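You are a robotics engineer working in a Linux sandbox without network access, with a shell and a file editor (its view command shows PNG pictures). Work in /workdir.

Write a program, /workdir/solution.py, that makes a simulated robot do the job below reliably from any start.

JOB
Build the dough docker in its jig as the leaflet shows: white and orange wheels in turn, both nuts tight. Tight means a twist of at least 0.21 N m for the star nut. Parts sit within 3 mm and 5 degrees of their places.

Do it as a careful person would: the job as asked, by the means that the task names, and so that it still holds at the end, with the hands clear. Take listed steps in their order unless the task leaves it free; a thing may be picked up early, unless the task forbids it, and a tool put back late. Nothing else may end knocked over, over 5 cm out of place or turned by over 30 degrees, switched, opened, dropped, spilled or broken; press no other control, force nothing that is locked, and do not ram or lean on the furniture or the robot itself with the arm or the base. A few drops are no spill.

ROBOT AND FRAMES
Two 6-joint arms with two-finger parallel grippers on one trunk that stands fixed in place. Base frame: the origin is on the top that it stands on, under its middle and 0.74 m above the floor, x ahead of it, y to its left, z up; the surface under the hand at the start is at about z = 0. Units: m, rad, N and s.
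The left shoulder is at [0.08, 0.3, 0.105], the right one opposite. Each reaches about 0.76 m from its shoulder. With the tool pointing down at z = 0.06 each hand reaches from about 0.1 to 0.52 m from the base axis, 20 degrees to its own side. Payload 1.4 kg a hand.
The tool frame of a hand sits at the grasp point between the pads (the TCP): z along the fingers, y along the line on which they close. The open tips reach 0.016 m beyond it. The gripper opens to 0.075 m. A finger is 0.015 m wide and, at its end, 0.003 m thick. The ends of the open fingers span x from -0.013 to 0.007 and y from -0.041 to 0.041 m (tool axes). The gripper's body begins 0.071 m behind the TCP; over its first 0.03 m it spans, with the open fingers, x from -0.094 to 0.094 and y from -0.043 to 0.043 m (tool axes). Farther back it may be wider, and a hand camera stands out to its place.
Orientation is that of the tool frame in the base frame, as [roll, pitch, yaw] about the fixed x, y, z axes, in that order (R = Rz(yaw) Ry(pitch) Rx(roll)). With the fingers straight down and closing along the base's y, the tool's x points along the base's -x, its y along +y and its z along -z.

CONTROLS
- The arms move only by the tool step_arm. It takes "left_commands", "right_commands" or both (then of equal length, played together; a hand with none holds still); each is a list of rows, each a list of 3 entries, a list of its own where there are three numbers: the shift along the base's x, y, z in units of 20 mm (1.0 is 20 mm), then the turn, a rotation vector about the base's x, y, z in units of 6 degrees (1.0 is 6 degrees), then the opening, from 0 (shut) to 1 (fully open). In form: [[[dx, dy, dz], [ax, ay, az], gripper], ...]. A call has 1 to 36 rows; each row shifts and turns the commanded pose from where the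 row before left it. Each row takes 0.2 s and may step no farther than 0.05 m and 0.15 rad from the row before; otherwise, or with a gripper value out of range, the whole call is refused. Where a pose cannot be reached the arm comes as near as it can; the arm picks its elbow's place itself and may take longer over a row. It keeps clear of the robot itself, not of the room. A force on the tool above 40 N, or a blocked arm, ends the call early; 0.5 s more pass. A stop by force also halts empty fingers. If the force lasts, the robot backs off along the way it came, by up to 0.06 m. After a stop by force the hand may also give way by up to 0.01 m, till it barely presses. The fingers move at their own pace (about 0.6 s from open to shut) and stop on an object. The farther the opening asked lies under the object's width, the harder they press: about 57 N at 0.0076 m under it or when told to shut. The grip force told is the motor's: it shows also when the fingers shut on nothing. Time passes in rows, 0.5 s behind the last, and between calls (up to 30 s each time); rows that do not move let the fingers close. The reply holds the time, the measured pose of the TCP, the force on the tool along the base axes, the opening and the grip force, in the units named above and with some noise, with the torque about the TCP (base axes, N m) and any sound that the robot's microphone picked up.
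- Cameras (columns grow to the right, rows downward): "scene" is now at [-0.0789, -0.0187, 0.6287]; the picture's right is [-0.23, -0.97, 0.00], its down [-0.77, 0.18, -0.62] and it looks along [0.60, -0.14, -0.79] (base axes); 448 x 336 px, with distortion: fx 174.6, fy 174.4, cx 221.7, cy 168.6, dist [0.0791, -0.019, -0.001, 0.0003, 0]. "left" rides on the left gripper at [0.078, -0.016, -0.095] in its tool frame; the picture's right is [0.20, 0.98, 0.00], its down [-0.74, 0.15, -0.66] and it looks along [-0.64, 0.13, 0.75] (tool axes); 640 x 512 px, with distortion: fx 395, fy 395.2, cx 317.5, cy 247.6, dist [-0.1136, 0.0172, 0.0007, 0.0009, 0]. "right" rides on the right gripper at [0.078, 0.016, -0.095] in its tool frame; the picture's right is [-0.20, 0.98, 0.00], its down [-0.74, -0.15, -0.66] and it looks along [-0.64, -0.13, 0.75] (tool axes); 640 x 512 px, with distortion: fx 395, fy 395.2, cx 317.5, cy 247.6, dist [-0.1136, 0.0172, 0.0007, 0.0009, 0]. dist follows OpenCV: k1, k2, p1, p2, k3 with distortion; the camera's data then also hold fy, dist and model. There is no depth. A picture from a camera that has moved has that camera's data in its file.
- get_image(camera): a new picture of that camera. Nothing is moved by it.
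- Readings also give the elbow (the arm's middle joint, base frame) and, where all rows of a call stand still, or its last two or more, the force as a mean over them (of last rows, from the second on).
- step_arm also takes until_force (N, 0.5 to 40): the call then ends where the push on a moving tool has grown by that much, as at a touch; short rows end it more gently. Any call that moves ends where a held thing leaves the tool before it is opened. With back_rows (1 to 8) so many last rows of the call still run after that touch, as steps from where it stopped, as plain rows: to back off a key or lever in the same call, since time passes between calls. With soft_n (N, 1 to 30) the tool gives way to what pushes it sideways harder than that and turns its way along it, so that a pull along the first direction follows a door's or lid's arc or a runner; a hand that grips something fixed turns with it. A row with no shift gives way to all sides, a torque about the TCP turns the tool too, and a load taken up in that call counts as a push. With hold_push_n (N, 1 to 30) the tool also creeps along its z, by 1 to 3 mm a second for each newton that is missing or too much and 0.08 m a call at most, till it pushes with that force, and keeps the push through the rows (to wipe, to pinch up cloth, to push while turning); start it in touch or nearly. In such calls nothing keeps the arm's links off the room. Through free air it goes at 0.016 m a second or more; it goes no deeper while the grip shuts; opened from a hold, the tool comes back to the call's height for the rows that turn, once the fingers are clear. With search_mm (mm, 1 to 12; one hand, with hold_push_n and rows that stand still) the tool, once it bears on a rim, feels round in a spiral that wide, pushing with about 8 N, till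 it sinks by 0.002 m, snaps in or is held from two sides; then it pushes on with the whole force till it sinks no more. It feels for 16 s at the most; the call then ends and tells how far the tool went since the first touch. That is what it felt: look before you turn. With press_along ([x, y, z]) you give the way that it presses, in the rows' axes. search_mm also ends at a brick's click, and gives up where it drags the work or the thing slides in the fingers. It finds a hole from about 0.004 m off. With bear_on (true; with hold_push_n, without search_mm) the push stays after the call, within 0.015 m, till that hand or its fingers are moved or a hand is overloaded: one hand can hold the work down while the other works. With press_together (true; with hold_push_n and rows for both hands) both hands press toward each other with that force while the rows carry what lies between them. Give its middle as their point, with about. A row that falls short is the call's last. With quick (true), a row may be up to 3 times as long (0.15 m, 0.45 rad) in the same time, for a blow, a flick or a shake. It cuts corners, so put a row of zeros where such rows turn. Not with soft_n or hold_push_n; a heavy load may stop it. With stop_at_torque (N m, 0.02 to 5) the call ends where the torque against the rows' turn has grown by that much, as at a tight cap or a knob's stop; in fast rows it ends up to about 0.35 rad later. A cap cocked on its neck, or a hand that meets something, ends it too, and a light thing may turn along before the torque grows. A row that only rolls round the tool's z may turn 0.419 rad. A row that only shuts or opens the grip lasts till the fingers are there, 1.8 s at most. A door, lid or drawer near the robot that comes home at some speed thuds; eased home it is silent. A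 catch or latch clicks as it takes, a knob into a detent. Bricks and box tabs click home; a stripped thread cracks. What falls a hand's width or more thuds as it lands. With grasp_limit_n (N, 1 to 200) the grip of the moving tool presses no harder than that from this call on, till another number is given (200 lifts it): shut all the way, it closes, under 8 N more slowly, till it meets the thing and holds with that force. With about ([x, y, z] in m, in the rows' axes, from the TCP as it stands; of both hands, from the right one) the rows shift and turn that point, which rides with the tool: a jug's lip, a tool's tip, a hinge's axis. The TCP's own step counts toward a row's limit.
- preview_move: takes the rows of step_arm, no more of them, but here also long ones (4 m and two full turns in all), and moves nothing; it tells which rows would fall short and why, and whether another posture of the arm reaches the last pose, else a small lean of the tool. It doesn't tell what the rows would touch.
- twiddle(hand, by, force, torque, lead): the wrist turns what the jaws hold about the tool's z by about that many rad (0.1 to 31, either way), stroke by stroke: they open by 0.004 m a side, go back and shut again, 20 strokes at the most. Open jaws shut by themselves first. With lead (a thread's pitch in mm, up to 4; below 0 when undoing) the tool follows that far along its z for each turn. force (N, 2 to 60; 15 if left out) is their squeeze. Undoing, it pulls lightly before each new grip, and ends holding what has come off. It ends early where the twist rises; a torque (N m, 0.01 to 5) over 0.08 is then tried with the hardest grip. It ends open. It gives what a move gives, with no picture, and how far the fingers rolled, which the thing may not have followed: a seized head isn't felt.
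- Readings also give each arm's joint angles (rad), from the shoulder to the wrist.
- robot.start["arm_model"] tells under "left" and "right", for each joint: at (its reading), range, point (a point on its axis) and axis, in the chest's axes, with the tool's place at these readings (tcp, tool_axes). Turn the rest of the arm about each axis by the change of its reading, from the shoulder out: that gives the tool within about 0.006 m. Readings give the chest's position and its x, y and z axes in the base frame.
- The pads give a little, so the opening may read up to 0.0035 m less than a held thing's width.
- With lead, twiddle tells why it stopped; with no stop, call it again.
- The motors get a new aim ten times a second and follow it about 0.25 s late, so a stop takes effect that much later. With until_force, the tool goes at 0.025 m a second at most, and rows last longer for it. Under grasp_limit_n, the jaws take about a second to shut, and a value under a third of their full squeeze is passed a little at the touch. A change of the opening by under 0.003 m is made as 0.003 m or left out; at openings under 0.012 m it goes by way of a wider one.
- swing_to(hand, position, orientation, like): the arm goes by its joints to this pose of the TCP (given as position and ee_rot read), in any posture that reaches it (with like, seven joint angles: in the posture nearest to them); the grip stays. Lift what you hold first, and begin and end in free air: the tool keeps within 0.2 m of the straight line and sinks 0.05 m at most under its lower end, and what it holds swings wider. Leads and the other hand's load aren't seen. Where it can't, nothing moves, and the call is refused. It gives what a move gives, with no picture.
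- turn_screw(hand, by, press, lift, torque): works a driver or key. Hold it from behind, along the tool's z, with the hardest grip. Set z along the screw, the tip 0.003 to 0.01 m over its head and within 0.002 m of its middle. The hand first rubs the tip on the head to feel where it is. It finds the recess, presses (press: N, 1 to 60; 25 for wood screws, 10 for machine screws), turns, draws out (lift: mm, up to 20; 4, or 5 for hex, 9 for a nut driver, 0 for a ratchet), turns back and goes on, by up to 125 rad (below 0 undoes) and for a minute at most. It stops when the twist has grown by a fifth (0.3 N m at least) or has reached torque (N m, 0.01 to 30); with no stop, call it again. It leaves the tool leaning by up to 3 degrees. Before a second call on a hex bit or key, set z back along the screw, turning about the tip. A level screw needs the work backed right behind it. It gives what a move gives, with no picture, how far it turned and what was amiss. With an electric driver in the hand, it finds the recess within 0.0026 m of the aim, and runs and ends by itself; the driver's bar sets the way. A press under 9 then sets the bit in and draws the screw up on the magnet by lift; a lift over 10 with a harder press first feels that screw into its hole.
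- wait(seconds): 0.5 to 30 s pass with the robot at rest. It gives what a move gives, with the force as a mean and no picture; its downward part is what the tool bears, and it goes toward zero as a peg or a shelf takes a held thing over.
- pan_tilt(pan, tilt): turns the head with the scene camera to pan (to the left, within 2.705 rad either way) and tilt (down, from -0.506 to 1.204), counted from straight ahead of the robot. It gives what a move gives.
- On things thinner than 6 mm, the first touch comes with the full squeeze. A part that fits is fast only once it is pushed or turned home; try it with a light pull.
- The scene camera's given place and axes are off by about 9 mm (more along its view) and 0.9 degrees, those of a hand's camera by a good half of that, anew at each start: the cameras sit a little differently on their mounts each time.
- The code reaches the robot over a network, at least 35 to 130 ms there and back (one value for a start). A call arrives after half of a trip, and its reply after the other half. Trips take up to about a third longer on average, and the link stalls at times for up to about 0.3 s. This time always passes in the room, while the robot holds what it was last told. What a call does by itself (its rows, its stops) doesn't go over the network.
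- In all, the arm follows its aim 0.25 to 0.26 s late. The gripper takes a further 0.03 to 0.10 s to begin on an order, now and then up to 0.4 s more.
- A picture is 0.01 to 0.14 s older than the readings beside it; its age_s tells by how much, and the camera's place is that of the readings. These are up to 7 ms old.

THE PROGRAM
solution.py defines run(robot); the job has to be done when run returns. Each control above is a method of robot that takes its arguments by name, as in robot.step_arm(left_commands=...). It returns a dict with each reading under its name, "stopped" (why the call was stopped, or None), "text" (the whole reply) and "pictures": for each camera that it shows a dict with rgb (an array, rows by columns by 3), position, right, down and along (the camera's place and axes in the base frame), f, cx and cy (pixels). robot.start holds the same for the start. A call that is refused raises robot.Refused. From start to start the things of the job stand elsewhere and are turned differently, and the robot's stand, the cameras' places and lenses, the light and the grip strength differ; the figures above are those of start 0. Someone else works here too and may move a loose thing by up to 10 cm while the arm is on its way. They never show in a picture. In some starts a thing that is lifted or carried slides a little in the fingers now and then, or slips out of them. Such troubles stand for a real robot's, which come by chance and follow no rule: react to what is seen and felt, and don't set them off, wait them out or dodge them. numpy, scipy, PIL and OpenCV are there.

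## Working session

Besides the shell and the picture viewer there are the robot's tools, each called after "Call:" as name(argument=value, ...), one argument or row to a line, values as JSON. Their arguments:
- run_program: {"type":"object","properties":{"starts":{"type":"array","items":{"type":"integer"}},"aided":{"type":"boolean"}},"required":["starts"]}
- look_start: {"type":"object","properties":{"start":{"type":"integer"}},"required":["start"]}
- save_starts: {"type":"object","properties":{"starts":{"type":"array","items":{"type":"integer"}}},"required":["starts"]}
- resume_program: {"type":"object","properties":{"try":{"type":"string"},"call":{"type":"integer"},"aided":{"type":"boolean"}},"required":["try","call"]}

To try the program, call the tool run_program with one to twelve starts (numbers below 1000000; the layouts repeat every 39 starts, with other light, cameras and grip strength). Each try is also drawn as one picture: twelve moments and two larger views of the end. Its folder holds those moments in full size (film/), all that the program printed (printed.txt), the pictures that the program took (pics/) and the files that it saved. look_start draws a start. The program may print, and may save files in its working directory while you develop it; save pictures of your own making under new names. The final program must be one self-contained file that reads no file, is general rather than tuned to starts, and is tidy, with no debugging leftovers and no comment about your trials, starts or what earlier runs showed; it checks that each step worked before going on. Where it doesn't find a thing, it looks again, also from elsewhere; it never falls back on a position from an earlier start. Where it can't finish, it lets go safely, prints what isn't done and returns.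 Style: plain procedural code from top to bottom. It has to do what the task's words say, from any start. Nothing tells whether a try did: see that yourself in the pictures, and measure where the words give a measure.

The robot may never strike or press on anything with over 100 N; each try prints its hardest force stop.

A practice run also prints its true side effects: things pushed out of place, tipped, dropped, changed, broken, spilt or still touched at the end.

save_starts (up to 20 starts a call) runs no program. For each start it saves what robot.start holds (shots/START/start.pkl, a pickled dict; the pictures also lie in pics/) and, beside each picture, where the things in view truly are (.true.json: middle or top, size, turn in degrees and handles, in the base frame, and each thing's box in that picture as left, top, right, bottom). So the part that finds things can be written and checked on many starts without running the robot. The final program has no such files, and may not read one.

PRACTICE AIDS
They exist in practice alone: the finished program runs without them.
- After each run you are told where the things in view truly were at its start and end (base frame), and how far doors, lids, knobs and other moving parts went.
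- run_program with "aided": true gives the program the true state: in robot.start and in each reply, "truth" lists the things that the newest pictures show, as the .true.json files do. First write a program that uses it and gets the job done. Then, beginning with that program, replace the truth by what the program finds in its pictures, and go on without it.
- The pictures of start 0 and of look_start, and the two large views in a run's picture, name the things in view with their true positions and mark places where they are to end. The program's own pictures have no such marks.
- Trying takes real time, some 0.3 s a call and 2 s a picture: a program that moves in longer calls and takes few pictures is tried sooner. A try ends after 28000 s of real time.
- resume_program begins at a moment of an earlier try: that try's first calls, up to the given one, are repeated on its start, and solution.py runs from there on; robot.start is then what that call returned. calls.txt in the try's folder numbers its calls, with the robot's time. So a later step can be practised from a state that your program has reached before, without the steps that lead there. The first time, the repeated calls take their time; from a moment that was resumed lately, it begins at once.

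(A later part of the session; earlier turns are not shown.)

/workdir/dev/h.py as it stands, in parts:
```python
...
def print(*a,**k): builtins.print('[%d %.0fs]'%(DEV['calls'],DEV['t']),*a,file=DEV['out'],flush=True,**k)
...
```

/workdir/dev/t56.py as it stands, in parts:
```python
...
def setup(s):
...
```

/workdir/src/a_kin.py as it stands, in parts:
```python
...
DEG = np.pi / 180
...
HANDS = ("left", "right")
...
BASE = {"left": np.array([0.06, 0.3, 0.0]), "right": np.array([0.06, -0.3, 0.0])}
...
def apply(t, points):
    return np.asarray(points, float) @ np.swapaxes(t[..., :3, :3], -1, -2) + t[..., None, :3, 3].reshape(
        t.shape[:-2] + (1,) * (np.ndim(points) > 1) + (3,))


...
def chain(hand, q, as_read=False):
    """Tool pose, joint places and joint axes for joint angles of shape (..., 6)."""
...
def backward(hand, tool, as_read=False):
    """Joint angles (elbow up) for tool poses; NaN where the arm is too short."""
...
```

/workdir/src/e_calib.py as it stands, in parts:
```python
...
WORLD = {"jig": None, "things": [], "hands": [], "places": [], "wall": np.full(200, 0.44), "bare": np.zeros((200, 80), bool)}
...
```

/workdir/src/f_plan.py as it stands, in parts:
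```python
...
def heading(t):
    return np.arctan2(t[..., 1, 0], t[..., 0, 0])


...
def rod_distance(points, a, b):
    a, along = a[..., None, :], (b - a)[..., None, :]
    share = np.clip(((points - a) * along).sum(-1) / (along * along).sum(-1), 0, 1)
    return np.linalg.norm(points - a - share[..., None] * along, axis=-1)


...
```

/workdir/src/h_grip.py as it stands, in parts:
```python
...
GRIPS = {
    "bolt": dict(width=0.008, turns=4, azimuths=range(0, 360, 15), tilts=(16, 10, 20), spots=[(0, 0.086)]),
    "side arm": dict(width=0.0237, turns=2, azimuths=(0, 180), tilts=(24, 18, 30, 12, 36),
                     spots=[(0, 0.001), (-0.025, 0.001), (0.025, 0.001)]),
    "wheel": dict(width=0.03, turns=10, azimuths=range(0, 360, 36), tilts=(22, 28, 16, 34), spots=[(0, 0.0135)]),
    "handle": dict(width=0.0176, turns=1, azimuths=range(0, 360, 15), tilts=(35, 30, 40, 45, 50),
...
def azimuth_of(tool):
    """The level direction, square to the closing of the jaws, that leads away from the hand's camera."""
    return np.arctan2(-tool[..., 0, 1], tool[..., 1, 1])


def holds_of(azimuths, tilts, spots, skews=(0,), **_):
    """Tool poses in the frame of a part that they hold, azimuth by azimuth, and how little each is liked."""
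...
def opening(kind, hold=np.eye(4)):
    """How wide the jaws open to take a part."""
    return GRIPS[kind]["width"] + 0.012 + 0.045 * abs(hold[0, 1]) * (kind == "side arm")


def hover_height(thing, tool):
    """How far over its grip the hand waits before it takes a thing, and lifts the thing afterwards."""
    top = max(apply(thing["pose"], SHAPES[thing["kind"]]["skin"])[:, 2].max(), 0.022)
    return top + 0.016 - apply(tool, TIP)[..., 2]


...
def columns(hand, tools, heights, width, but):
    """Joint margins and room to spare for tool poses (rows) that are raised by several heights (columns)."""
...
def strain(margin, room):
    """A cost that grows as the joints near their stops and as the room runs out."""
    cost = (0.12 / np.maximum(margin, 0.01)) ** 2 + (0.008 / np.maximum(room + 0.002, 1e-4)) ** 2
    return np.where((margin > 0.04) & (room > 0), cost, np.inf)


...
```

```bash
cd /workdir && cat > dev/t57.py <<'EOF'
__name__='x'; exec(open('/workdir/dev/t56.py').read())
for s,xy in ((38,(.13,.35)),(2,(.125,.384)),(37,None),(29,None),(18,None)):
    setup(s); t=min(WORLD['things'][4:],key=lambda t:min(np.linalg.norm(t['pose'][:3,3]-b) for b in BASE.values())); h=min(HANDS,key=lambda h:np.linalg.norm(t['pose'][:3,3]-BASE[h])); print(s,t['kind'],t['pose'][:2,3],heading(t['pose'])/DEG)
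    g=dict(GRIPS[t['kind']],tilts=range(-40,45,4),skews=(0,-10,10,-20,20,30) if t['kind']!='side arm' else (0,-15,15,-30,30,-45,45)); holds,dis=holds_of(**g); tools=t['pose']@holds
    m,r=columns(h,tools,np.outer(hover_height(t,tools),[0,.5,1]),opening(t['kind']),[t]); m=m.min(1); r=r.min(1)
    for i in np.argsort(strain(m,r)+np.where(r>0,0,0))[:5] if (r>0).any() else np.argsort(-r)[:5]: print('   az %.0f (rel %.0f) tilt %.0f margin %.2f room %.1f'%(azimuth_of(tools[i])/DEG,azimuth_of(holds[i])/DEG,np.arcsin(-tools[i][2,0])/DEG,m[i],r[i]*1000),backward(h,tools[i]))
EOF
python3 dev/t57.py
```

```text
38 nut [0.13 0.35] 14.999999999999998
   az 75 (rel 60) tilt -36 margin 0.21 room 0.1 [ 1.04  0.23  0.78  1.19 -0.14 -0.23]
   az 5 (rel -10) tilt 24 margin 0.30 room -33.1 [ 0.84 -1.03  1.19  1.11 -0.27  0.71]
   az 15 (rel -0) tilt 24 margin 0.29 room -30.3 [ 0.77 -1.07  1.2   1.09 -0.19  0.48]
   az -15 (rel -30) tilt 28 margin 0.22 room -42.9 [ 1.09 -0.9   1.17  1.2  -0.46  1.32]
   az -25 (rel -40) tilt 28 margin 0.18 room -36.4 [ 1.1  -0.81  1.15  1.23 -0.47  1.53]
2 wheel [0.12 0.38] 74.0
   az -8 (rel -82) tilt -12 margin 0.33 room 6.8 [ 0.46 -0.27  0.94  1.09  0.13  0.59]
   az -8 (rel -82) tilt -16 margin 0.32 room 6.8 [ 0.43 -0.2   0.92  1.11  0.16  0.55]
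   az -8 (rel -82) tilt -20 margin 0.31 room 6.8 [ 0.39 -0.12  0.89  1.12  0.18  0.5 ]
   az -14 (rel -88) tilt -32 margin 0.27 room 6.8 [0.26 0.09 0.83 1.17 0.26 0.44]
   az -14 (rel -88) tilt -28 margin 0.28 room 6.5 [0.28 0.01 0.86 1.15 0.24 0.47]
37 nut [0.15 0.34] -168.0
   az 72 (rel -120) tilt -20 margin 0.30 room 16.6 [ 0.8  -0.09  0.91  1.08 -0.14 -0.43]
   az 62 (rel -130) tilt -12 margin 0.32 room 15.3 [ 0.67 -0.22  0.95  1.05 -0.07 -0.41]
   az 72 (rel -120) tilt -16 margin 0.31 room 15.6 [ 0.77 -0.17  0.94  1.07 -0.11 -0.47]
   az 62 (rel -130) tilt -16 margin 0.31 room 15.3 [ 0.69 -0.14  0.91  1.07 -0.09 -0.38]
   az 62 (rel -130) tilt -8 margin 0.34 room 13.9 [ 0.64 -0.3   0.98  1.04 -0.05 -0.44]
29 side arm [0.16 0.27] -112.0
   az 38 (rel 150) tilt -12 margin 0.33 room 23.2 [ 0.21 -0.19  0.94  1.03 -0.09 -0.45]
   az 38 (rel 150) tilt -16 margin 0.32 room 23.1 [ 0.24 -0.11  0.91  1.05 -0.11 -0.41]
   az 38 (rel 150) tilt -8 margin 0.35 room 19.2 [ 0.18 -0.27  0.97  1.01 -0.06 -0.48]
   az 23 (rel 135) tilt -12 margin 0.33 room 18.5 [-0.02 -0.2   0.95  1.03 -0.09 -0.42]
   az 23 (rel 135) tilt -20 margin 0.30 room 19.2 [-0.1  -0.08  0.91  1.06 -0.17 -0.48]
18 wheel [0.17 0.3 ] -168.0
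   az -76 (rel 92) tilt -32 margin 0.29 room 18.3 [-0.73  0.05  0.87  1.15  0.29  0.53]
   az -70 (rel 98) tilt -24 margin 0.31 room 16.1 [-0.62 -0.07  0.89  1.12  0.22  0.57]
   az -70 (rel 98) tilt -28 margin 0.29 room 16.2 [-0.65  0.    0.86  1.14  0.25  0.52]
   az -66 (rel 102) tilt -20 margin 0.32 room 14.7 [-0.55 -0.13  0.9   1.11  0.18  0.57]
   az -76 (rel 92) tilt -28 margin 0.30 room 14.8 [-0.7  -0.03  0.89  1.13  0.27  0.57]
```

```bash
cd /workdir && cat > dev/t58.py <<'EOF'
exec(open('/workdir/dev/ld.py').read())
from scipy.optimize import minimize
P=pickle.load(open('runs/025_start2/prev.pkl','rb'))+pickle.load(open('runs/013_start33/prev.pkl','rb')); h='left'
Q=np.array([p[5] for p in P]); bad=np.array(['short' in p[6] for p in P]); tools,places,_=chain(h,Q,True)
def room(p):
    # capsules in tool frame
    caps=[((p[0],0,p[1]),(p[2],0,p[1]),p[3]),((p[4],-p[5],p[6]),(p[4],p[5],p[6]),p[7]),((p[8],p[9],p[10]),(p[8],p[9],p[10]),p[11]),((p[12],p[13],p[14]),(p[15],p[13],p[16]),p[17]),((p[12],-p[13],p[14]),(p[15],-p[13],p[16]),p[17])]
    out=[]
    for a,b,r in caps:
        pts=apply(tools,np.linspace(a,b,7)/1000)
        out+=[rod_distance(pts,places[:,1],places[:,2]).min(1)*1000-r-40,rod_distance(pts,BASE[h]+np.array([p[18],-p[19],p[20]])/1000,BASE[h]+np.array([p[18],p[19],p[20]])/1000).min(1)*1000-r-p[21]]
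    return np.array(out)
p0=np.array([-65,-85,-20,35, -44,25,-85,35, 88,-16,-105,22, 0,22,12,-35,-45,12, -10,60,40,50.])
def loss(p,s): return np.logaddexp(0,room(p).min(0)*np.where(bad,1,-1)/s).sum()+(((p-p0)/30)**2).sum()
p=p0
for s in (3,1.5,.7): p=minimize(loss,p,args=(s,),method='L-BFGS-B',options=dict(maxiter=60,eps=.05)).x; r=room(p); print(s,p.round(),((r.min(0)<0)!=bad).sum(),np.sort(r.min(0)[bad])[-5:],np.sort(r.min(0)[~bad])[:5])
print(np.bincount(r.argmin(0)[abs(r.min(0))<5],minlength=10).reshape(5,2))
EOF
time python3 dev/t58.py
```

```text
3 [ -75.  -85.  -21.   49.  -19.   14.  -57.   41.   79.  -22. -113.   22.    7.   23.   10.  -34.  -46.    7.   -6.   63.   44.   46.] 40 [ 3.94  4.11  6.18  7.3  12.32] [-5.4  -5.02 -3.95 -3.82 -3.38]
1.5 [ -75.  -86.  -21.   50.  -19.   14.  -59.   42.   79.  -21. -112.   22.    6.   23.   11.  -34.  -46.    8.   -5.   62.   44.   46.] 43 [ 2.76  3.45  5.16  6.29 11.67] [-5.74 -5.22 -3.96 -3.69 -3.5 ]
0.7 [ -75.  -86.  -21.   51.  -19.   15.  -58.   41.   79.  -20. -111.   22.    5.   24.   11.  -34.  -46.    7.   -5.   62.   43.   46.] 43 [ 2.44  3.3   4.99  5.98 11.24] [-5.54 -5.52 -4.39 -4.37 -3.47]
[[23  5]
 [48 28]
 [41  3]
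 [ 0 10]
 [ 0  9]]
real	0m32.429s
user	0m39.966s
sys	0m0.092s
```

```bash
cd /workdir && wc -l src/*.py && cat src/a_kin.py src/b_shapes.py
```

```text
  126 src/a_kin.py
  121 src/b_shapes.py
  192 src/c_motion.py
  242 src/d_vision.py
   82 src/e_calib.py
  141 src/f_plan.py
  213 src/g_survey.py
  164 src/h_grip.py
  135 src/i_take.py
  167 src/j_seat.py
   73 src/k_nut.py
   72 src/l_run.py
 1728 total
import numpy as np
import cv2
from scipy.spatial import ConvexHull
from scipy.spatial.transform import Rotation

DEG = np.pi / 180
X, Y, Z = np.eye(3)
HANDS = ("left", "right")

# ---------------------------------------------------------------- kinematics
# Joint angles are counted about +z, +y, +y, +y, +z, +x from the pose in which the upper arm
# stands upright and the tool points ahead. A pose is a 4 x 4 matrix, lengths are in metres.

BASE = {"left": np.array([0.06, 0.3, 0.0]), "right": np.array([0.06, -0.3, 0.0])}
SIGNS = {"left": np.array([-1, 1, 1, 1, 1, -1]), "right": np.array([1, 1, 1, 1, -1, 1])}
AXES = np.array([Z, Y, Y, Y, Z, X])
LINKS = np.array([[0, 0, 0], [0.02, 0, 0.105], [0, 0, 0.264], [0.245, 0, 0.06], [0.074, 0, 0], [0, 0, 0]])
WRIST = np.array([-0.044, 0, -0.1663])
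TOOL_AT_ZERO = np.array([-Z, Y, X]).T
LOW = np.array([-2.58, -1.536, -1.535, -1.536, -1.535, -2.059])
HIGH = np.array([2.58, 2.059, 1.483, 1.536, 1.535, 2.059])
# How an arm differs from its readings. Rows: joint offsets, flex per N m, play toward the side of the load,
# shift and turn of the camera, the same of the foot. Calibration starts from what is usual for this type of arm.
ERROR_UNITS = np.array([[DEG] * 6] * 3 + [[0.001] * 3 + [DEG] * 3] * 2)
USUAL_ERRORS = ERROR_UNITS * [[0, 0.33, 0, 0, 0, 0], [0, -0.04, -0.06, -0.3, -0.22, -0.2], [0, -0.07, 0, -0.1, -0.21, -0.05],
                              [0, 0, 0, 0, 0, 0], [0, 0, -1.4, 0, -1.14, 0]]
ERROR_SPREAD = ERROR_UNITS * [[0.6, 0.5, 0.5, 2, 2, 2], [0.01, 0.015, 0.03, 0.08, 0.1, 0.1], [0.03] * 6,
                              [4, 4, 4, 0.4, 0.4, 0.4], [9, 3, 1.2, 0.2, 0.45, 0.01]]
ERRORS = {hand: USUAL_ERRORS.copy() for hand in HANDS}


def turn(axis, angle):
    """Rotation matrices about a unit axis, for one angle or an array of them."""
    k = np.cross(np.eye(3), axis)
    angle = np.asarray(angle, float)[..., None, None]
    return np.eye(3) + np.sin(angle) * k + (1 - np.cos(angle)) * (k @ k)


def pose(position=(0, 0, 0), rotation=np.eye(3)):
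    position, rotation = np.asarray(position, float), np.asarray(rotation, float)
    out = np.zeros(np.broadcast_shapes(position.shape[:-1], rotation.shape[:-2]) + (4, 4))
    out[..., :3, :3], out[..., :3, 3], out[..., 3, 3] = rotation, position, 1
    return out


def inverse(t):
    back = np.swapaxes(t[..., :3, :3], -1, -2)
    return pose(-(back @ t[..., :3, 3:])[..., 0], back)


def apply(t, points):
    return np.asarray(points, float) @ np.swapaxes(t[..., :3, :3], -1, -2) + t[..., None, :3, 3].reshape(
        t.shape[:-2] + (1,) * (np.ndim(points) > 1) + (3,))


def rotvec(rotation):
    return Rotation.from_matrix(rotation).as_rotvec()


def rotmat(vector):
    return Rotation.from_rotvec(vector).as_matrix()


def nudged(t, step):
    """A pose shifted and turned in its own axes by the six numbers of `step`."""
    return t @ pose(step[:3], rotmat(step[3:]))


def difference(t, other):
    between = inverse(t) @ other
    return np.concatenate([between[..., :3, 3], rotvec(between[..., :3, :3])], -1)


def foot(hand, as_read):
    """Where an arm stands: truly, or as the robot's readings take it."""
    return pose(BASE[hand]) if as_read else nudged(pose(BASE[hand]), ERRORS[hand][4])


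def chain(hand, q, as_read=False):
    """Tool pose, joint places and joint axes for joint angles of shape (..., 6)."""
    q, base = np.asarray(q, float), foot(hand, as_read)
    rotation, place, places, axes = base[:3, :3], base[:3, 3] + np.zeros(q.shape[:-1] + (3,)), [], []
    for i in range(6):
        place = place + rotation @ LINKS[i]
        rotation = rotation @ turn(AXES[i], q[..., i])
        places.append(place)
        axes.append(rotation @ AXES[i])
    rotation = rotation @ TOOL_AT_ZERO
    return pose(place - rotation @ WRIST, rotation), np.stack(places, -2), np.stack(axes, -2)


def forward(hand, q, as_read=False):
    return chain(hand, q, as_read)[0]


def backward(hand, tool, as_read=False):
    """Joint angles (elbow up) for tool poses; NaN where the arm is too short."""
    tool = inverse(foot(hand, as_read)) @ tool
    wrist = tool[..., :3, 3] + tool[..., :3, :3] @ WRIST
    q1 = np.arctan2(wrist[..., 1], wrist[..., 0])
    m = turn(Z, -q1) @ tool[..., :3, :3] @ TOOL_AT_ZERO.T
    pitch = np.arctan2(-m[..., 2, 0], m[..., 0, 0])
    q5 = np.arcsin(np.clip(m[..., 1, 0], -1, 1))
    q6 = np.arctan2(-m[..., 1, 2], m[..., 1, 1])
    ahead = np.hypot(wrist[..., 0], wrist[..., 1]) - LINKS[1, 0] - LINKS[4, 0] * np.cos(pitch)
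    up = wrist[..., 2] - LINKS[1, 2] + LINKS[4, 0] * np.sin(pitch)
    upper, fore = LINKS[2, 2], np.linalg.norm(LINKS[3])
    cosine = (ahead ** 2 + up ** 2 - upper ** 2 - fore ** 2) / (2 * upper * fore)
    bend = np.arccos(np.where(np.abs(cosine) < 1, cosine, np.nan))
    q2 = np.arctan2(ahead, up) - np.arctan2(fore * np.sin(bend), upper + fore * np.cos(bend))
    q3 = bend - np.arctan2(LINKS[3, 0], LINKS[3, 2])
    return np.stack([q1, q2, q3, pitch - q2 - q3, q5, q6], -1)


def joint_margin(hand, q):
    """How far the joints are from their stops and from a straight elbow."""
    motors = q - ERRORS[hand][0]
    return np.nan_to_num(np.minimum(np.minimum(motors - LOW, HIGH - motors).min(-1), (q[..., 2] + 1.2) / 2), nan=-9)


def read_pose(reply, hand):
    return pose(reply[hand + "_position"], Rotation.from_euler("xyz", reply[hand + "_ee_rot"]).as_matrix())


def read_joints(reply, hand):
    return SIGNS[hand] * (np.delete(reply[hand + "_joint angles"], 2) - [0, 0, np.pi / 2, 0, np.pi / 2, 0])


# ---------------------------------------------------------------- shapes of the things
# A shape is a union of convex solids, each given by its corners in millimetres. It holds their
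# planes, points along their edges (for fitting to pictures) and points on their skin.

def box(xs, ys, zs):
    return np.array([(x, y, z) for x in xs for y in ys for z in zs], float)


def lathe(*profile, sides=24):
    """Corners of a round solid about z from (radius, height) pairs."""
    angle = np.arange(sides) * 2 * np.pi / sides
    around = np.c_[np.cos(angle), np.sin(angle), 0 * angle] * (1 + 3.6 / sides ** 2)
    return np.vstack([radius * around + height * Z for radius, height in profile])


def along_x(corners, height):
    return corners[:, [2, 0, 1]] + height * Z


def edge_points(a, b, normal, other_normal, spacing):
    """Rows of point, direction, both face normals and whether the edge is sharp."""
    length = np.linalg.norm(b - a)
    n = max(1, round(length / spacing))
    return [np.r_[a + (b - a) * (i + 0.5) / n, (b - a) / length, normal, other_normal, abs(normal @ other_normal) < 0.5]
            for i in range(n)]


def shape(*solids, holes=(), spacing=3.0):
    """`holes` are the outlines of openings in faces that look up."""
    planes, edges, skin = [], [], []
    for corners in solids:
        hull = ConvexHull(corners)
        planes.append(np.unique(hull.equations.round(6), axis=0))
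        for face, (triangle, neighbours) in enumerate(zip(corners[hull.simplices], hull.neighbors)):
            normal = hull.equations[face, :3]
            for k, other in enumerate(neighbours):
                if other > face and normal @ hull.equations[other, :3] < 0.9999:
                    edges += edge_points(*np.delete(triangle, k, 0), normal, hull.equations[other, :3], spacing)
            n = int(np.ptp(triangle, axis=0).max() / 3) + 1
            i, j = np.tril_indices(n + 1)
            skin.append(np.c_[n - i, i - j, j] @ triangle / n)
    for outline in holes:
        for a, b in zip(outline, np.roll(outline, 1, 0)):
            edges += edge_points(a, b, Z, Z, 3.0)
    edges, corners = np.array(edges), np.vstack(solids) / 1000
    edges[:, 12] += (edges[:, 6:9] == edges[:, 9:12]).all(1)
    edges[:, :3] /= 1000
    return {"planes": np.vstack(planes) * [1, 1, 1, 0.001], "starts": np.cumsum([0] + [len(p) for p in planes[:-1]]),
            "edges": edges, "skin": thinned(np.vstack([corners, np.vstack(skin) / 1000]), 0.003),
            "solids": [solid / 1000 for solid in solids],
            "middle": (corners.min(0) + corners.max(0)) / 2, "half": np.ptp(corners, axis=0) / 2}


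def thinned(points, spacing):
    return points[np.sort(np.unique((points / spacing).round(), axis=0, return_index=True)[1])]


def square(x, z, side):
    return np.array([[-1, -1, 0], [1, -1, 0], [1, 1, 0], [-1, 1, 0]]) * side / 2 + [x, 0, z]


def star(radius, z):
    angle = np.arange(36) * 10 * DEG
    return np.c_[np.cos(angle), np.sin(angle), 0 * angle] * (radius - 0.85 * np.cos(6 * angle))[:, None] + z * Z


def finger_slabs(side, width):
    """One finger in the tool frame, from its tip up."""
    # z, far edge in x, pad and back in y
    levels = [(14.75, -5.2, 0.13, 2.8), (1.1, -17.5, 0.12, 5.3), (-12.4, -29.8, 0.96, 7.6), (-36, -51, 2.36, 17.4),
              (-60, -85, 5, 25)]
    cuts = [(np.array([(5.7, pad, z), (5.7, back, z), (far, pad, z), (far, pad + 2.8, z)]) + width / 2 * Y) * [1, side, 1]
            for z, far, pad, back in levels]
    return [np.vstack(pair) for pair in zip(cuts, cuts[1:])]


POCKETS = (-0.0585, -0.0035)
SHAPES = {
    "jig": shape(box((-98.3, 98.3), (-47.9, 47.9), (0, 17.4)), box((73.2, 88.8), (-19.7, 19.7), (17, 70)),
                 box((73.2, 88.8), (-19.7, -12.5), (69, 89.6)), box((73.2, 88.8), (12.5, 19.7), (69, 89.6)),
                 holes=[square(1000 * x, 17.4, 15.1) for x in POCKETS]
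                 + [lathe((3.9, 18.8), sides=10) + [x, y, 0] for x in (-85.5, 85.5) for y in (-36.05, 36.05)], spacing=5),
    "rack": shape(box((-85, 85), (-34, 34), (0, 24)), holes=[square(x, 24, 17.4) for x in (-60, -15)], spacing=5),
    "bolt": shape(box((-7, 7), (-7, 7), (0, 8)), lathe((4, 8), (4, 135.2), sides=16),
                  lathe((3.9, 135.2), (3.9, 149), (3, 150), sides=16), spacing=2),
    "thread": shape(lathe((3.9, 135.2), (3.9, 149), (3, 150), sides=16), holes=[lathe((3, 150), sides=16)], spacing=1.5),
    "side arm": shape(box((-40.9, 40.9), (-11.95, 11.95), (0, 8)),
                      holes=[lathe((4.6, 8), sides=12) + [x, 0, 0] for x in (-27.5, 27.5)]),
    "wheel": shape(lathe((14.2, 0), (15, 0.8), (15, 21.2), (14.2, 22)),
                   *[along_x(lathe((2.75, 14), (1.35, 27.7), (0.6, 28.5), sides=8), 11) @ turn(Z, i * 36 * DEG).T
                     for i in range(10)], holes=[lathe((5.7, 22), sides=12)]),
    "handle": shape(lathe((8.8, 0), (8.8, 112)), along_x(lathe((6.4, 8), (6.4, 31), sides=16), 56),
                    along_x(lathe((6.4, 29.5), (10.8, 42), (10.8, 115), (7.3, 120.5), sides=16), 56)),
    "nut": shape(np.vstack([star(15.13, 6.5), star(15.13, 14.8), star(14, 16)]), lathe((8, 0), (8, 7.5), sides=12),
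                 holes=[lathe((3.9, 16), sides=10)]),
}
FINGERS = {side: shape(*finger_slabs(side, 0)) for side in (-1, 1)}
PALM = shape(box((-94, 10), (-50, 50), (-100, -59)), spacing=8)


def gripper(width):
    """The gripper's shapes with their poses in the tool frame."""
    return [(FINGERS[side], pose(side * width / 2 * Y)) for side in (-1, 1)] + [(PALM, np.eye(4))]


def distance_to(model, points):
    """Signed distance (a slight underestimate near corners) of points given in the shape's frame."""
    heights = points @ model["planes"][:, :3].T + model["planes"][:, 3]
    return np.maximum.reduceat(heights, model["starts"], -1).min(-1)


def hidden(model, eye, points, margin):
    """Which points the shape, grown by the margin, hides from the eye."""
    at_eye = model["planes"][:, :3] @ eye + model["planes"][:, 3] - margin
    at_point = points @ model["planes"][:, :3].T + model["planes"][:, 3] - margin
    crossing = at_eye / (at_eye - at_point + 1e-12)
    enter = np.where(at_eye > 0, np.where(at_point > 0, 2, crossing), 0)
    leave = np.where((at_eye <= 0) & (at_point > 0), crossing, 1)
    return (np.maximum.reduceat(enter, model["starts"], 1) < np.minimum.reduceat(leave, model["starts"], 1)).any(1)
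```

```bash
cd /workdir && cat src/c_motion.py src/d_vision.py
```

```text
# ---------------------------------------------------------------- moving the soft arms
# A link stands at motor angle + offset + flex and play under gravity + backlash. A motor stops short of
# its command by a friction lag, which is learned for both directions and fed forward.

ARM = {hand: {"slack": np.zeros(6), "lag": np.zeros((2, 6)), "grip": 1.0, "held": None} for hand in HANDS}
BACKLASH = np.array([0.16, 0.05, 0.02, 0.03, 0.04, 0.04]) * DEG
FRICTION = np.array([0.46, 0.5, 0.5, 1.2, 0.92, 0.75]) * DEG
STIFFNESS = np.array([80, 80, 80, 10, 10, 10])  # N m per rad


def gravity_torque(hand, q):
    tool, places, axes = chain(hand, q)
    masses = ((0.9, 1, places[..., 2, :]), (0.7, 2, places[..., 3, :]), (0.6, 3, places[..., 4, :]),
              (0.8, 5, apply(tool, [-0.03, 0, -0.1])))
    return sum(9.8 * mass * (np.arange(6) <= last) * np.cross(axes, where[..., None, :] - places)[..., 2]
               for mass, last, where in masses)


def error_causes(hand, q):
    """The factors of the first three rows of an arm's errors."""
    torque = gravity_torque(hand, q)
    return np.stack([np.ones_like(torque), torque, np.tanh(torque / 0.15)], -2)


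def link_errors(hand, q, slack):
    return (ERRORS[hand][:3] * error_causes(hand, q)).sum(-2) + BACKLASH * slack


def friction_lag(hand, q, way):
    """How far commands must lead joints that move this way (+1, -1 or 0)."""
    load = gravity_torque(hand, q) * [0, 1, 1, 0, 0, 0] * DEG
    return way * (FRICTION + 0.105 * np.abs(load) + np.where(way > 0, *ARM[hand]["lag"])) + 0.03 * load


def joints(hand):
    """The links' true angles now."""
    arm = ARM[hand]
    return arm["motors"] + link_errors(hand, arm["motors"], arm["slack"])


def tool_pose(hand):
    return forward(hand, joints(hand))


def follow_motors(arm, motors):
    arm["slack"] = np.clip(arm["slack"] - (motors - arm["motors"]) / BACKLASH, -1, 1)
    arm["motors"] = motors


def take_readings(reply):
    for hand, arm in ARM.items():
        motors = backward(hand, read_pose(reply, hand), as_read=True)
        if not np.abs(motors - read_joints(reply, hand)).max() < DEG:
            motors = read_joints(reply, hand)
        arm.setdefault("motors", motors)
        follow_motors(arm, motors)
        arm["width"] = reply[hand + "_width"]
        arm["reply"] = reply


def reset_command(robot, hand):
    """Makes the commanded pose known again: it is set to where the hand is."""
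    reply = ARM[hand]["reply"]
    ARM[hand]["command"] = read_pose(reply, hand)
    take_readings(robot.swing_to(hand=hand, position=reply[hand + "_position"], orientation=reply[hand + "_ee_rot"],
                                 like=reply[hand + "_joint angles"]))


def play(robot, hand, commands):
    """Sends joint commands as rows. False if the robot cut them short."""
    arm, rows = ARM[hand], []
    for goal in forward(hand, np.clip(commands, LOW + 0.002, HIGH - 0.002), as_read=True):
        shift = goal[:3, 3] - arm["command"][:3, 3]
        spin = rotvec(goal[:3, :3] @ arm["command"][:3, :3].T)
        n = int(max(np.linalg.norm(shift) / 0.049, np.linalg.norm(spin) / 0.148)) + 1
        rows += [[(shift / n / 0.02).tolist(), (spin / n / (6 * DEG)).tolist(), float(arm["grip"])]] * n
        arm["command"] = goal
    for first in range(0, len(rows), 36):
        reply = robot.step_arm(**{hand + "_commands": rows[first:first + 36]})
        if reply["stopped"] or "out of reach" in reply["text"]:
            print("cut short:", reply["stopped"] or reply["text"].split("time_s")[0])
            take_readings(reply)
            reset_command(robot, hand)
            return False
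    arm["reply"] = reply
    return True


def follow(robot, hand, path, free=False, boost=0.0, torque=0.0):
    """Takes the links through a path of true joint angles, one per row. A move in `free` air teaches the lag."""
    arm = ARM[hand]
    path, start, before = np.atleast_2d(path), joints(hand), arm["motors"]
    way, rest = np.zeros_like(path), start.copy()
    for i, q in enumerate(path):
        moves = np.abs(q - rest) > 0.06 * DEG
        way[i] = np.where(moves, np.sign(q - rest), way[i - 1] if i else 0)
        rest[moves] = q[moves]
    motors = path - link_errors(hand, path - ERRORS[hand][0], np.where(way, -way, arm["slack"]))
    commands = motors + friction_lag(hand, motors, way) + boost * way + torque / STIFFNESS
    if not play(robot, hand, np.vstack([commands[0] - (path[0] - start), commands, commands[-1]])):
        return False
    for passed in motors[:-2]:
        follow_motors(arm, passed)
    take_readings(arm["reply"])
    short = (motors[-1] - arm["motors"]) * way[-1] + boost
    moved = (arm["motors"] - before) * way[-1] > 0.3 * DEG
    arm["lag"] += 0.15 * free * moved * np.clip(short, -0.5 * DEG, 0.5 * DEG) * [way[-1] > 0, way[-1] < 0]
    return True


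def joint_line(hand, start, goal, speed=0.035):
    """An eased straight line in joint space, with at most `speed` metres a row."""
    tools = forward(hand, np.linspace(start, goal, 9))
    length = max(np.linalg.norm(np.diff(tools[:, :3, 3], axis=0), axis=1).sum(), 0.3 * np.abs(goal - start).max())
    n = int(1.5 * length / speed) + 2
    share = np.linspace(0, 1, n + 1)[1:, None]
    return start + (goal - start) * share ** 2 * (3 - 2 * share)


def straight_line(hand, goal, speed, start=None):
    """Joint angles along a straight line of the tool, with at most `speed` metres a row."""
    start = tool_pose(hand) if start is None else start
    shift, spin = goal[:3, 3] - start[:3, 3], rotvec(goal[:3, :3] @ start[:3, :3].T)
    n = int(max(np.linalg.norm(shift), 0.15 * np.linalg.norm(spin)) / speed) + 1
    share = np.linspace(0, 1, n + 1)[1:, None]
    return backward(hand, pose(start[:3, 3] + share * shift, rotmat(share * spin) @ start[:3, :3]))


def slide(robot, hand, goal, speed=0.008, free=False):
    path = straight_line(hand, goal, speed)
    return np.isfinite(path).all() and follow(robot, hand, path, free)


def press(robot, hand, goal, point, force, speed=0.002):
    """Like slide, while a point of the hand bears on something with this force."""
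    path = straight_line(hand, goal, speed)
    tools, places, axes = chain(hand, path)
    torque = np.cross(axes, apply(tools, point)[:, None] - places) @ force
    return np.isfinite(path).all() and follow(robot, hand, path, torque=torque)


def lift(robot, hand, height):
    """Raises the hand: straight up as far as the arm can, and from there by the shoulder."""
    tool = tool_pose(hand)
    line = straight_line(hand, pose(height * Z) @ tool, 0.008)
    able = int(np.cumprod(joint_margin(hand, line) > 0.02).sum())
    path = np.vstack([joints(hand), line[:able]])
    step = height / len(line) / max(np.linalg.norm((tool[:3, 3] - BASE[hand])[:2]) - 0.02, 0.15)
    arc = path[-1] - np.outer(np.arange(1, len(line) - able + 1), step * np.eye(6)[1])
    return follow(robot, hand, np.vstack([path[1:], arc]), free=able == len(line))


def settle(robot, hand, goal, point=(0, 0, 0.012), tolerance=(0.6, 0.6, 0.8), tries=8):
    """Brings a point of the hand to where it is at the goal pose, to within so many millimetres.

    A sticking joint cannot make a tiny step, so each try moves only the joints that help most,
    and a wrist joint takes a run-up.
    """
    weights = np.r_[1000 / np.array(tolerance), [1 / (0.8 * DEG)] * 3]
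    boosts = np.zeros((2, 6))
    for attempt in range(tries + 1):
        q = joints(hand)
        tool, places, axes = chain(hand, q)
        here = apply(tool, point)
        miss = weights * np.r_[apply(goal, point) - here, rotvec(goal[:3, :3] @ tool[:3, :3].T)]
        if miss @ miss < 1.5 or attempt == tries:
            return miss @ miss < 6
        slopes = weights[:, None] * np.c_[np.cross(axes, here - places), axes].T
        best = (np.inf, None)
        for choice in range(1, 64):
            used = choice >> np.arange(6) & 1
            step = np.linalg.lstsq(slopes * used, miss, rcond=None)[0] * used
            step[:3] = np.sign(step[:3]) * np.maximum(np.abs(step[:3]), 0.22 * DEG)
            cost = ((miss - slopes @ step) ** 2).sum() + ((slopes * used * 0.1 * DEG) ** 2).sum()
            best = min(best, (cost, step), key=lambda option: option[0])
        step = best[1]
        run_up = np.sign(step) * (np.abs(step) < 0.35 * DEG) * (np.arange(6) > 2) * 0.6 * DEG
        path = [q + step - run_up] * 3 * int(run_up.any()) + [q + step - run_up / 2, q + step]
        if not follow(robot, hand, path, True, np.where(step > 0, *boosts)):
            return False
        short = (q + step - joints(hand)) * np.sign(step)
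        boosts += 0.6 * np.clip(short, -0.3 * DEG, 0.3 * DEG) * [step > 0, step < 0]


def set_grip(robot, hand, width, force=200):
    """Opens the jaws to a width, or shuts them with at most this force."""
    ARM[hand]["grip"] = min(width / 0.075, 1.0)
    rows = {hand + "_commands": [[[0, 0, 0], [0, 0, 0], float(ARM[hand]["grip"])]]}
    take_readings(robot.step_arm(grasp_limit_n=force, **rows))
    return ARM[hand]["width"]


# ---------------------------------------------------------------- seeing

MOUNT = {"left": pose([0.0778, -0.0161, -0.0946], turn(Z, 78.3 * DEG) @ turn(X, -41.03 * DEG)),
         "right": pose([0.0779, 0.0161, -0.0952], turn(Z, 101.7 * DEG) @ turn(X, -41.03 * DEG))}
# Colours relative to the table's, as logarithms of red / green, green / blue and green.
COLOURS = {"table": [(0, 0, 0.2), (0, 0, -0.1), (0, 0.05, -0.45)], "white": [(-0.14, -0.26, 0.2), (-0.14, -0.26, -0.15)],
           "orange": [(0.44, 0.43, -0.5)], "blue": [(-0.58, -0.8, -0.55)],
           "black": [(-0.15, -0.3, -0.8), (-0.15, -0.3, -1.3)], "brown": [(0.1, -0.17, -0.9)], "wood": [(0.14, 0.1, -0.3)]}
PREPARED = {}


def mount(hand):
    return nudged(MOUNT[hand], ERRORS[hand][3])


def place_view(view):
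    hand = view["hand"]
    view["tool"] = forward(hand, view["motors"] + link_errors(hand, view["motors"], view["slack"]))
    view["camera"] = view["tool"] @ mount(hand)


def to_pixels(view, points):
    """Pixels of points given in the base frame; far outside the picture if they are out of sight."""
    local = apply(inverse(view["camera"]), points)
    depth = np.maximum(local[:, 2], 1e-4)
    x, y = local[:, 0] / depth, local[:, 1] / depth
    r = np.minimum(x * x + y * y, 3)
    k1, k2, p1, p2 = view["dist"][:4]
    scale = 1 + k1 * r + k2 * r * r
    return np.c_[x * scale + 2 * p1 * x * y + p2 * (r + 2 * x * x),
                 y * scale + p1 * (r + 2 * y * y) + 2 * p2 * x * y] * view["lens"][[0, 1], [0, 1]] + view["lens"][:2, 2]


def on_level(view, pixels, height):
    """Where the rays through pixels meet a level plane; NaN above the horizon."""
    flat = cv2.undistortPoints(np.array(pixels, float).reshape(-1, 1, 2), view["lens"], view["dist"])[:, 0]
    rays = np.c_[flat, np.ones(len(flat))] @ view["camera"][:3, :3].T
    reach = (height - view["camera"][2, 3]) / rays[:, 2]
    return view["camera"][:3, 3] + rays * np.where(reach > 0, reach, np.nan)[:, None]


def in_picture(pixels, border=4):
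    return ((pixels > border) & (pixels < np.array([639, 511]) - border)).all(1)


def make_view(hand, picture):
    arm = ARM[hand]
    camera = pose(picture["position"], Rotation.from_matrix(
        np.array([picture["right"], picture["down"], picture["along"]]).T).as_matrix())
    view = {"hand": hand, "motors": backward(hand, camera @ inverse(MOUNT[hand]), as_read=True),
            "slack": arm["slack"].copy(), "width": arm["width"], "dist": np.array(picture["dist"], float), "sightings": [],
            "lens": np.array([[picture["f"], 0, picture["cx"]], [0, picture["fy"], picture["cy"]], [0, 0, 1]])}
    place_view(view)
    rgb = cv2.GaussianBlur(np.asarray(picture["rgb"], np.float32), (0, 0), 0.7) + 3
    smooth = np.log(cv2.GaussianBlur(rgb, (0, 0), 0.9))
    tones = np.dstack([smooth[..., 0] - smooth[..., 1], smooth[..., 1] - smooth[..., 2], smooth[..., 1]])
    sample = tones[::4, ::4].reshape(-1, 3)
    woody = sample[(sample[:, 0] + sample[:, 1] > 0.3) & (sample[:, 1] > 0.18) & (sample[:, 1] < 0.75)]
    woody = woody[woody[:, 2] >= np.median(woody[:, 2]) - 0.15] if len(woody) else woody
    if len(woody) > 2500 or "table" not in arm:
        arm["table"] = np.median(woody if len(woody) else sample, axis=0)
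    tones = (tones - arm["table"]).astype(np.float32)
    gaps = [np.min([((tones - np.float32(c)) ** 2) @ np.float32([1, 1, 0.12]) for c in shades], axis=0)
            for shades in COLOURS.values()]
    view.update(colours=np.argmin(gaps, axis=0).astype(np.uint8), rgb=picture["rgb"], light=np.exp(arm["table"][2]))
    return view


def prepared(view):
    """A view's picture evened out for brightness, and how clear its edges are for eight directions of their normal."""
    if PREPARED.get("view") is not view:
        image = np.sqrt((cv2.GaussianBlur(np.asarray(view["rgb"], np.float32), (0, 0), 0.7) + 3) / np.float32(view["light"]))
        dx, dy = (cv2.Sobel(cv2.GaussianBlur(image, (0, 0), 1.0), -1, *order) / 8 for order in ((1, 0), (0, 1)))
        xx, xy, yy = (dx * dx).sum(2), (dx * dy).sum(2), (dy * dy).sum(2)
        maps = []
        for angle in np.arange(8) * np.pi / 8:
            c, s = np.cos(angle, dtype=np.float32), np.sin(angle, dtype=np.float32)
            across = c * c * xx + 2 * c * s * xy + s * s * yy
            maps.append(np.maximum(3 * across - 2 * (xx + yy), 0) / (xx + yy + np.float32(0.02 ** 2)))
        PREPARED.update(view=view, image=image, edges=np.array(maps))
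    return PREPARED


def unhidden(view, model, where, points, blockers):
    """Which points of a shape at a pose are in sight of the camera."""
    eye = view["camera"][:3, 3]
    world = apply(where, points)
    keep = in_picture(to_pixels(view, world))
    for other, place, margin in [(model, where, -0.0003)] + [(*blocker, 0.0012) for blocker in blockers]:
        back = inverse(place)
        keep[keep] = ~hidden(other, apply(back, eye), apply(back, world[keep]), margin)
    return keep


def visible_edges(view, model, where, blockers):
    """The edge points that show in a view. Their last column tells which of them lie on the outline."""
    edges = model["edges"]
    rays = apply(inverse(where), view["camera"][:3, 3]) - edges[:, :3]
    rays /= np.linalg.norm(rays, axis=1)[:, None]
    one, other = (rays * edges[:, 6:9]).sum(1), (rays * edges[:, 9:12]).sum(1)
    drawn = (one * other < 0) | (edges[:, 12] > 0) & (np.minimum(one, other) > 0.2)
    edges = np.c_[edges, one * other < 0][drawn & (np.abs((rays * edges[:, 3:6]).sum(1)) < 0.95)]
    return edges[unhidden(view, model, where, edges[:, :3], blockers)]


def edge_pixels(view, where, edges):
    """Pixels and normals of edge points. Blur draws an outline in by a fifth of a pixel."""
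    pixels, along, outward = (to_pixels(view, apply(where, edges[:, :3] + 1e-4 * step))
                              for step in (0, edges[:, 3:6], edges[:, 6:9] + edges[:, 9:12]))
    normals = (along - pixels)[:, ::-1] * [-1, 1] / np.linalg.norm(along - pixels, axis=1)[:, None]
    return pixels - 0.2 * normals * (np.sign(((outward - pixels) * normals).sum(1)) * edges[:, -1])[:, None], normals


def nearest_edges(view, pixels, normals, reach):
    """Offset along each normal to the likeliest edge in the picture, and that edge's clearness (0 to 1)."""
    offsets = np.arange(-np.ceil(2 * reach) - 1, np.ceil(2 * reach) + 1.1, 0.5)
    line = pixels[:, None] + offsets[:, None] * normals[:, None]
    image = prepared(view)["image"]
    profile = sum(cv2.remap(image, (line + side * normals[:, None, ::-1] * [-1, 1]).astype(np.float32), None,
                            cv2.INTER_LINEAR, borderMode=cv2.BORDER_REPLICATE) for side in (-1, 0, 1)) / 3
    slope = np.linalg.norm(profile[:, 2:] - profile[:, :-2], axis=2)
    left, middle, right = slope[:, :-2], slope[:, 1:-1], slope[:, 2:]
    peak = offsets[2:-2] + 0.25 * (left - right) / np.minimum(left - 2 * middle + right, -1e-9)
    clear = np.where((middle >= left) & (middle >= right), middle ** 2 / (middle ** 2 + 0.035 ** 2), 0)
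    pick = np.arange(len(pixels)), (clear * np.sqrt(middle) * np.exp(-0.5 * (peak / reach) ** 2)).argmax(1)
    return np.where(clear[pick] > 0, peak[pick], 0), clear[pick]


def refine(view, model, where, expected, spread, blockers=(), reach=3.0):
    """Fits a shape's edges to the picture. The columns of `spread` are ways in which it may be off the expected pose."""
    prior = np.linalg.inv(spread @ spread.T)
    for reach in np.geomspace(reach, 0.9, 7):
        edges = visible_edges(view, model, where, blockers)
        if len(edges) < 12:
            return None
        pixels, normals = edge_pixels(view, where, edges)
        offsets, clear = nearest_edges(view, pixels, normals, reach)
        moves = [np.tile(axis, (len(edges), 1)) for axis in np.eye(3)] + [np.cross(a, edges[:, :3]) for a in np.eye(3)]
        moved = np.array([to_pixels(view, apply(where, edges[:, :3] + 1e-5 * move)) for move in [0] + moves])
        slopes = ((moved[1:] - moved[0]) * normals).sum(2).T / 1e-5
        trust = clear * np.where(edges[:, 2] < 0.0005, 0.15, 1) / 0.7 ** 2
        step = np.zeros(6)
        for _ in range(3):
            weights = trust / (1 + ((offsets - slopes @ step) / (0.7 * reach)) ** 2) ** 2
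            information, pull = slopes.T @ (slopes * weights[:, None]), slopes.T @ (weights * offsets)
            step = np.linalg.solve(information + prior, pull + prior @ difference(where, expected))
        where = nudged(where, step)
    misses = offsets - slopes @ step
    return {"pose": where, "information": information, "pull": pull - information @ step, "count": len(edges),
            "score": np.mean(clear * (np.abs(misses) < 1.0)), "debug": (pixels, normals, misses, clear, edges), "slopes": slopes}


def colour_map(view, colour):
    return (view["colours"] == list(COLOURS).index(colour)).astype(np.float32)


def inner_pixels(view, model, where, blockers=()):
    """Rows and columns of pixels that surely show the shape at this pose."""
    mask = np.zeros((512, 640), np.uint8)
    for corners in model["solids"]:
        outline = cv2.convexHull(np.clip(to_pixels(view, apply(where, corners)), -5000, 5000).round().astype(np.int32))
        cv2.fillConvexPoly(mask, outline, 1)
    points = model["skin"][unhidden(view, model, where, model["skin"], blockers)]
    u, v = to_pixels(view, apply(where, points)).round().astype(int).T
    inside = cv2.erode(mask, np.ones((7, 7)))[v, u] > 0
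    return v[inside], u[inside]


def colour_share(view, model, where, colour, blockers=()):
    shown = colour_map(view, colour)[inner_pixels(view, model, where, blockers)]
    return shown.sum() / (len(shown) + 2)


def search(view, model, guess, radius, yaws=(0,), colour=None, blockers=()):
    """The pose near a guess, shifted level and turned about the vertical, that matches the picture best."""
    centre = apply(guess, model["skin"].mean(0))
    spot = to_pixels(view, centre[None])
    reach = int(min(radius * view["lens"][0, 0] / np.linalg.norm(centre - view["camera"][:3, 3]), 70)) + 1
    maps = prepared(view)["edges"]
    if colour:
        maps = maps * (0.3 + 0.7 * cv2.dilate(colour_map(view, colour), np.ones((5, 5))))
    maps = np.pad(maps, ((0, 0), (reach, reach), (reach, reach)))
    best = (0, None)
    for yaw in yaws:
        where = pose(centre) @ pose(rotation=turn(Z, yaw)) @ pose(-centre) @ guess
        edges = visible_edges(view, model, where, blockers)
        if len(edges) < 12:
            continue
        pixels, normals = edge_pixels(view, where, edges[::1 + len(edges) // 150])
        bins = np.round(np.arctan2(normals[:, 1], normals[:, 0]) * 8 / np.pi).astype(int) % 8
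        votes = sum(maps[b, v:v + 2 * reach + 1, u:u + 2 * reach + 1] for b, (u, v) in zip(bins, pixels.round().astype(int)))
        votes = cv2.GaussianBlur(votes, (0, 0), 0.8) / (len(pixels) + 10)
        _, score, _, shift = cv2.minMaxLoc(votes)
        if score > best[0]:
            rays = on_level(view, np.vstack([spot, spot + shift - reach]), centre[2])
            best = (score, pose(rays[1] - rays[0]) @ where)
    return best[1] if best[1] is not None and np.isfinite(best[1]).all() else None


def blobs(view, colour, height, least, most):
    """Middles (at a height) of the patches of a colour that are between `least` and `most` square millimetres big."""
    mask = cv2.morphologyEx(colour_map(view, colour).astype(np.uint8), cv2.MORPH_OPEN, np.ones((5, 5)))
    _, _, stats, middles = cv2.connectedComponentsWithStats(mask)
    found = []
    for area, spot in zip(stats[1:, 4], on_level(view, middles, height)[1:]):
        size = area * (1000 * np.linalg.norm(spot - view["camera"][:3, 3]) / view["lens"][0, 0]) ** 2
        if least < size < most and 0 < spot[0] < 0.68 and abs(spot[1]) < 0.9:
            found.append(spot)
    return found


# For each kind: middle height, apparent size (mm2), yaws to try (degrees), search radius.
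LOOKS = {"jig": (0.02, 17000, range(-45, 46, 3), 0.06), "rack": (0.02, 11000, range(-45, 46, 3), 0.06),
         "handle": (0.08, 3500, range(-45, 46, 5), 0.06), "side arm": (0.006, 1900, range(-90, 90, 6), 0.015),
         "wheel": (0.014, 1100, range(0, 36, 6), 0.008), "nut": (0.012, 750, range(0, 60, 15), 0.006)}
KINDS = (("wheel", "white"), ("wheel", "orange"), ("side arm", "blue"), ("nut", "black"))


def standing(sink, lean):
    """How far a thing on the table may lie from a first guess."""
    return np.diag([0.02, 0.02, sink, lean, lean, 0.3])


def fit_near(view, kind, colour, guess, radius, yaws, spread, blockers=()):
    """The fitted thing near a guess, or None if the picture does not bear it out."""
    model = SHAPES[kind]
    where = search(view, model, guess, radius, yaws, colour, blockers)
    fit = None if where is None else refine(view, model, where, where, spread, blockers, 3 + 250 * min(spread[2, 2], 0.02))
    if fit and fit["score"] > 0.5 and colour_share(view, model, fit["pose"], colour, blockers) > 0.5:
        return dict(fit, kind=kind, colour=colour)
    return None


def detect(view, kind, colour, spread, blockers=()):
    """All things of a kind that stand on the table in this view."""
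    height, size, yaws, radius = LOOKS[kind]
    middle = SHAPES[kind]["skin"].mean(0) * [1, 1, 0] - 0.021 * (kind == "handle") * Z
    fits = [fit_near(view, kind, colour, pose(spot * [1, 1, 0] - middle), radius, np.array(yaws) * DEG, spread, blockers)
            for spot in blobs(view, colour, height, 0.4 * size, 2.2 * size)]
    return [fit for fit in fits if fit]
```

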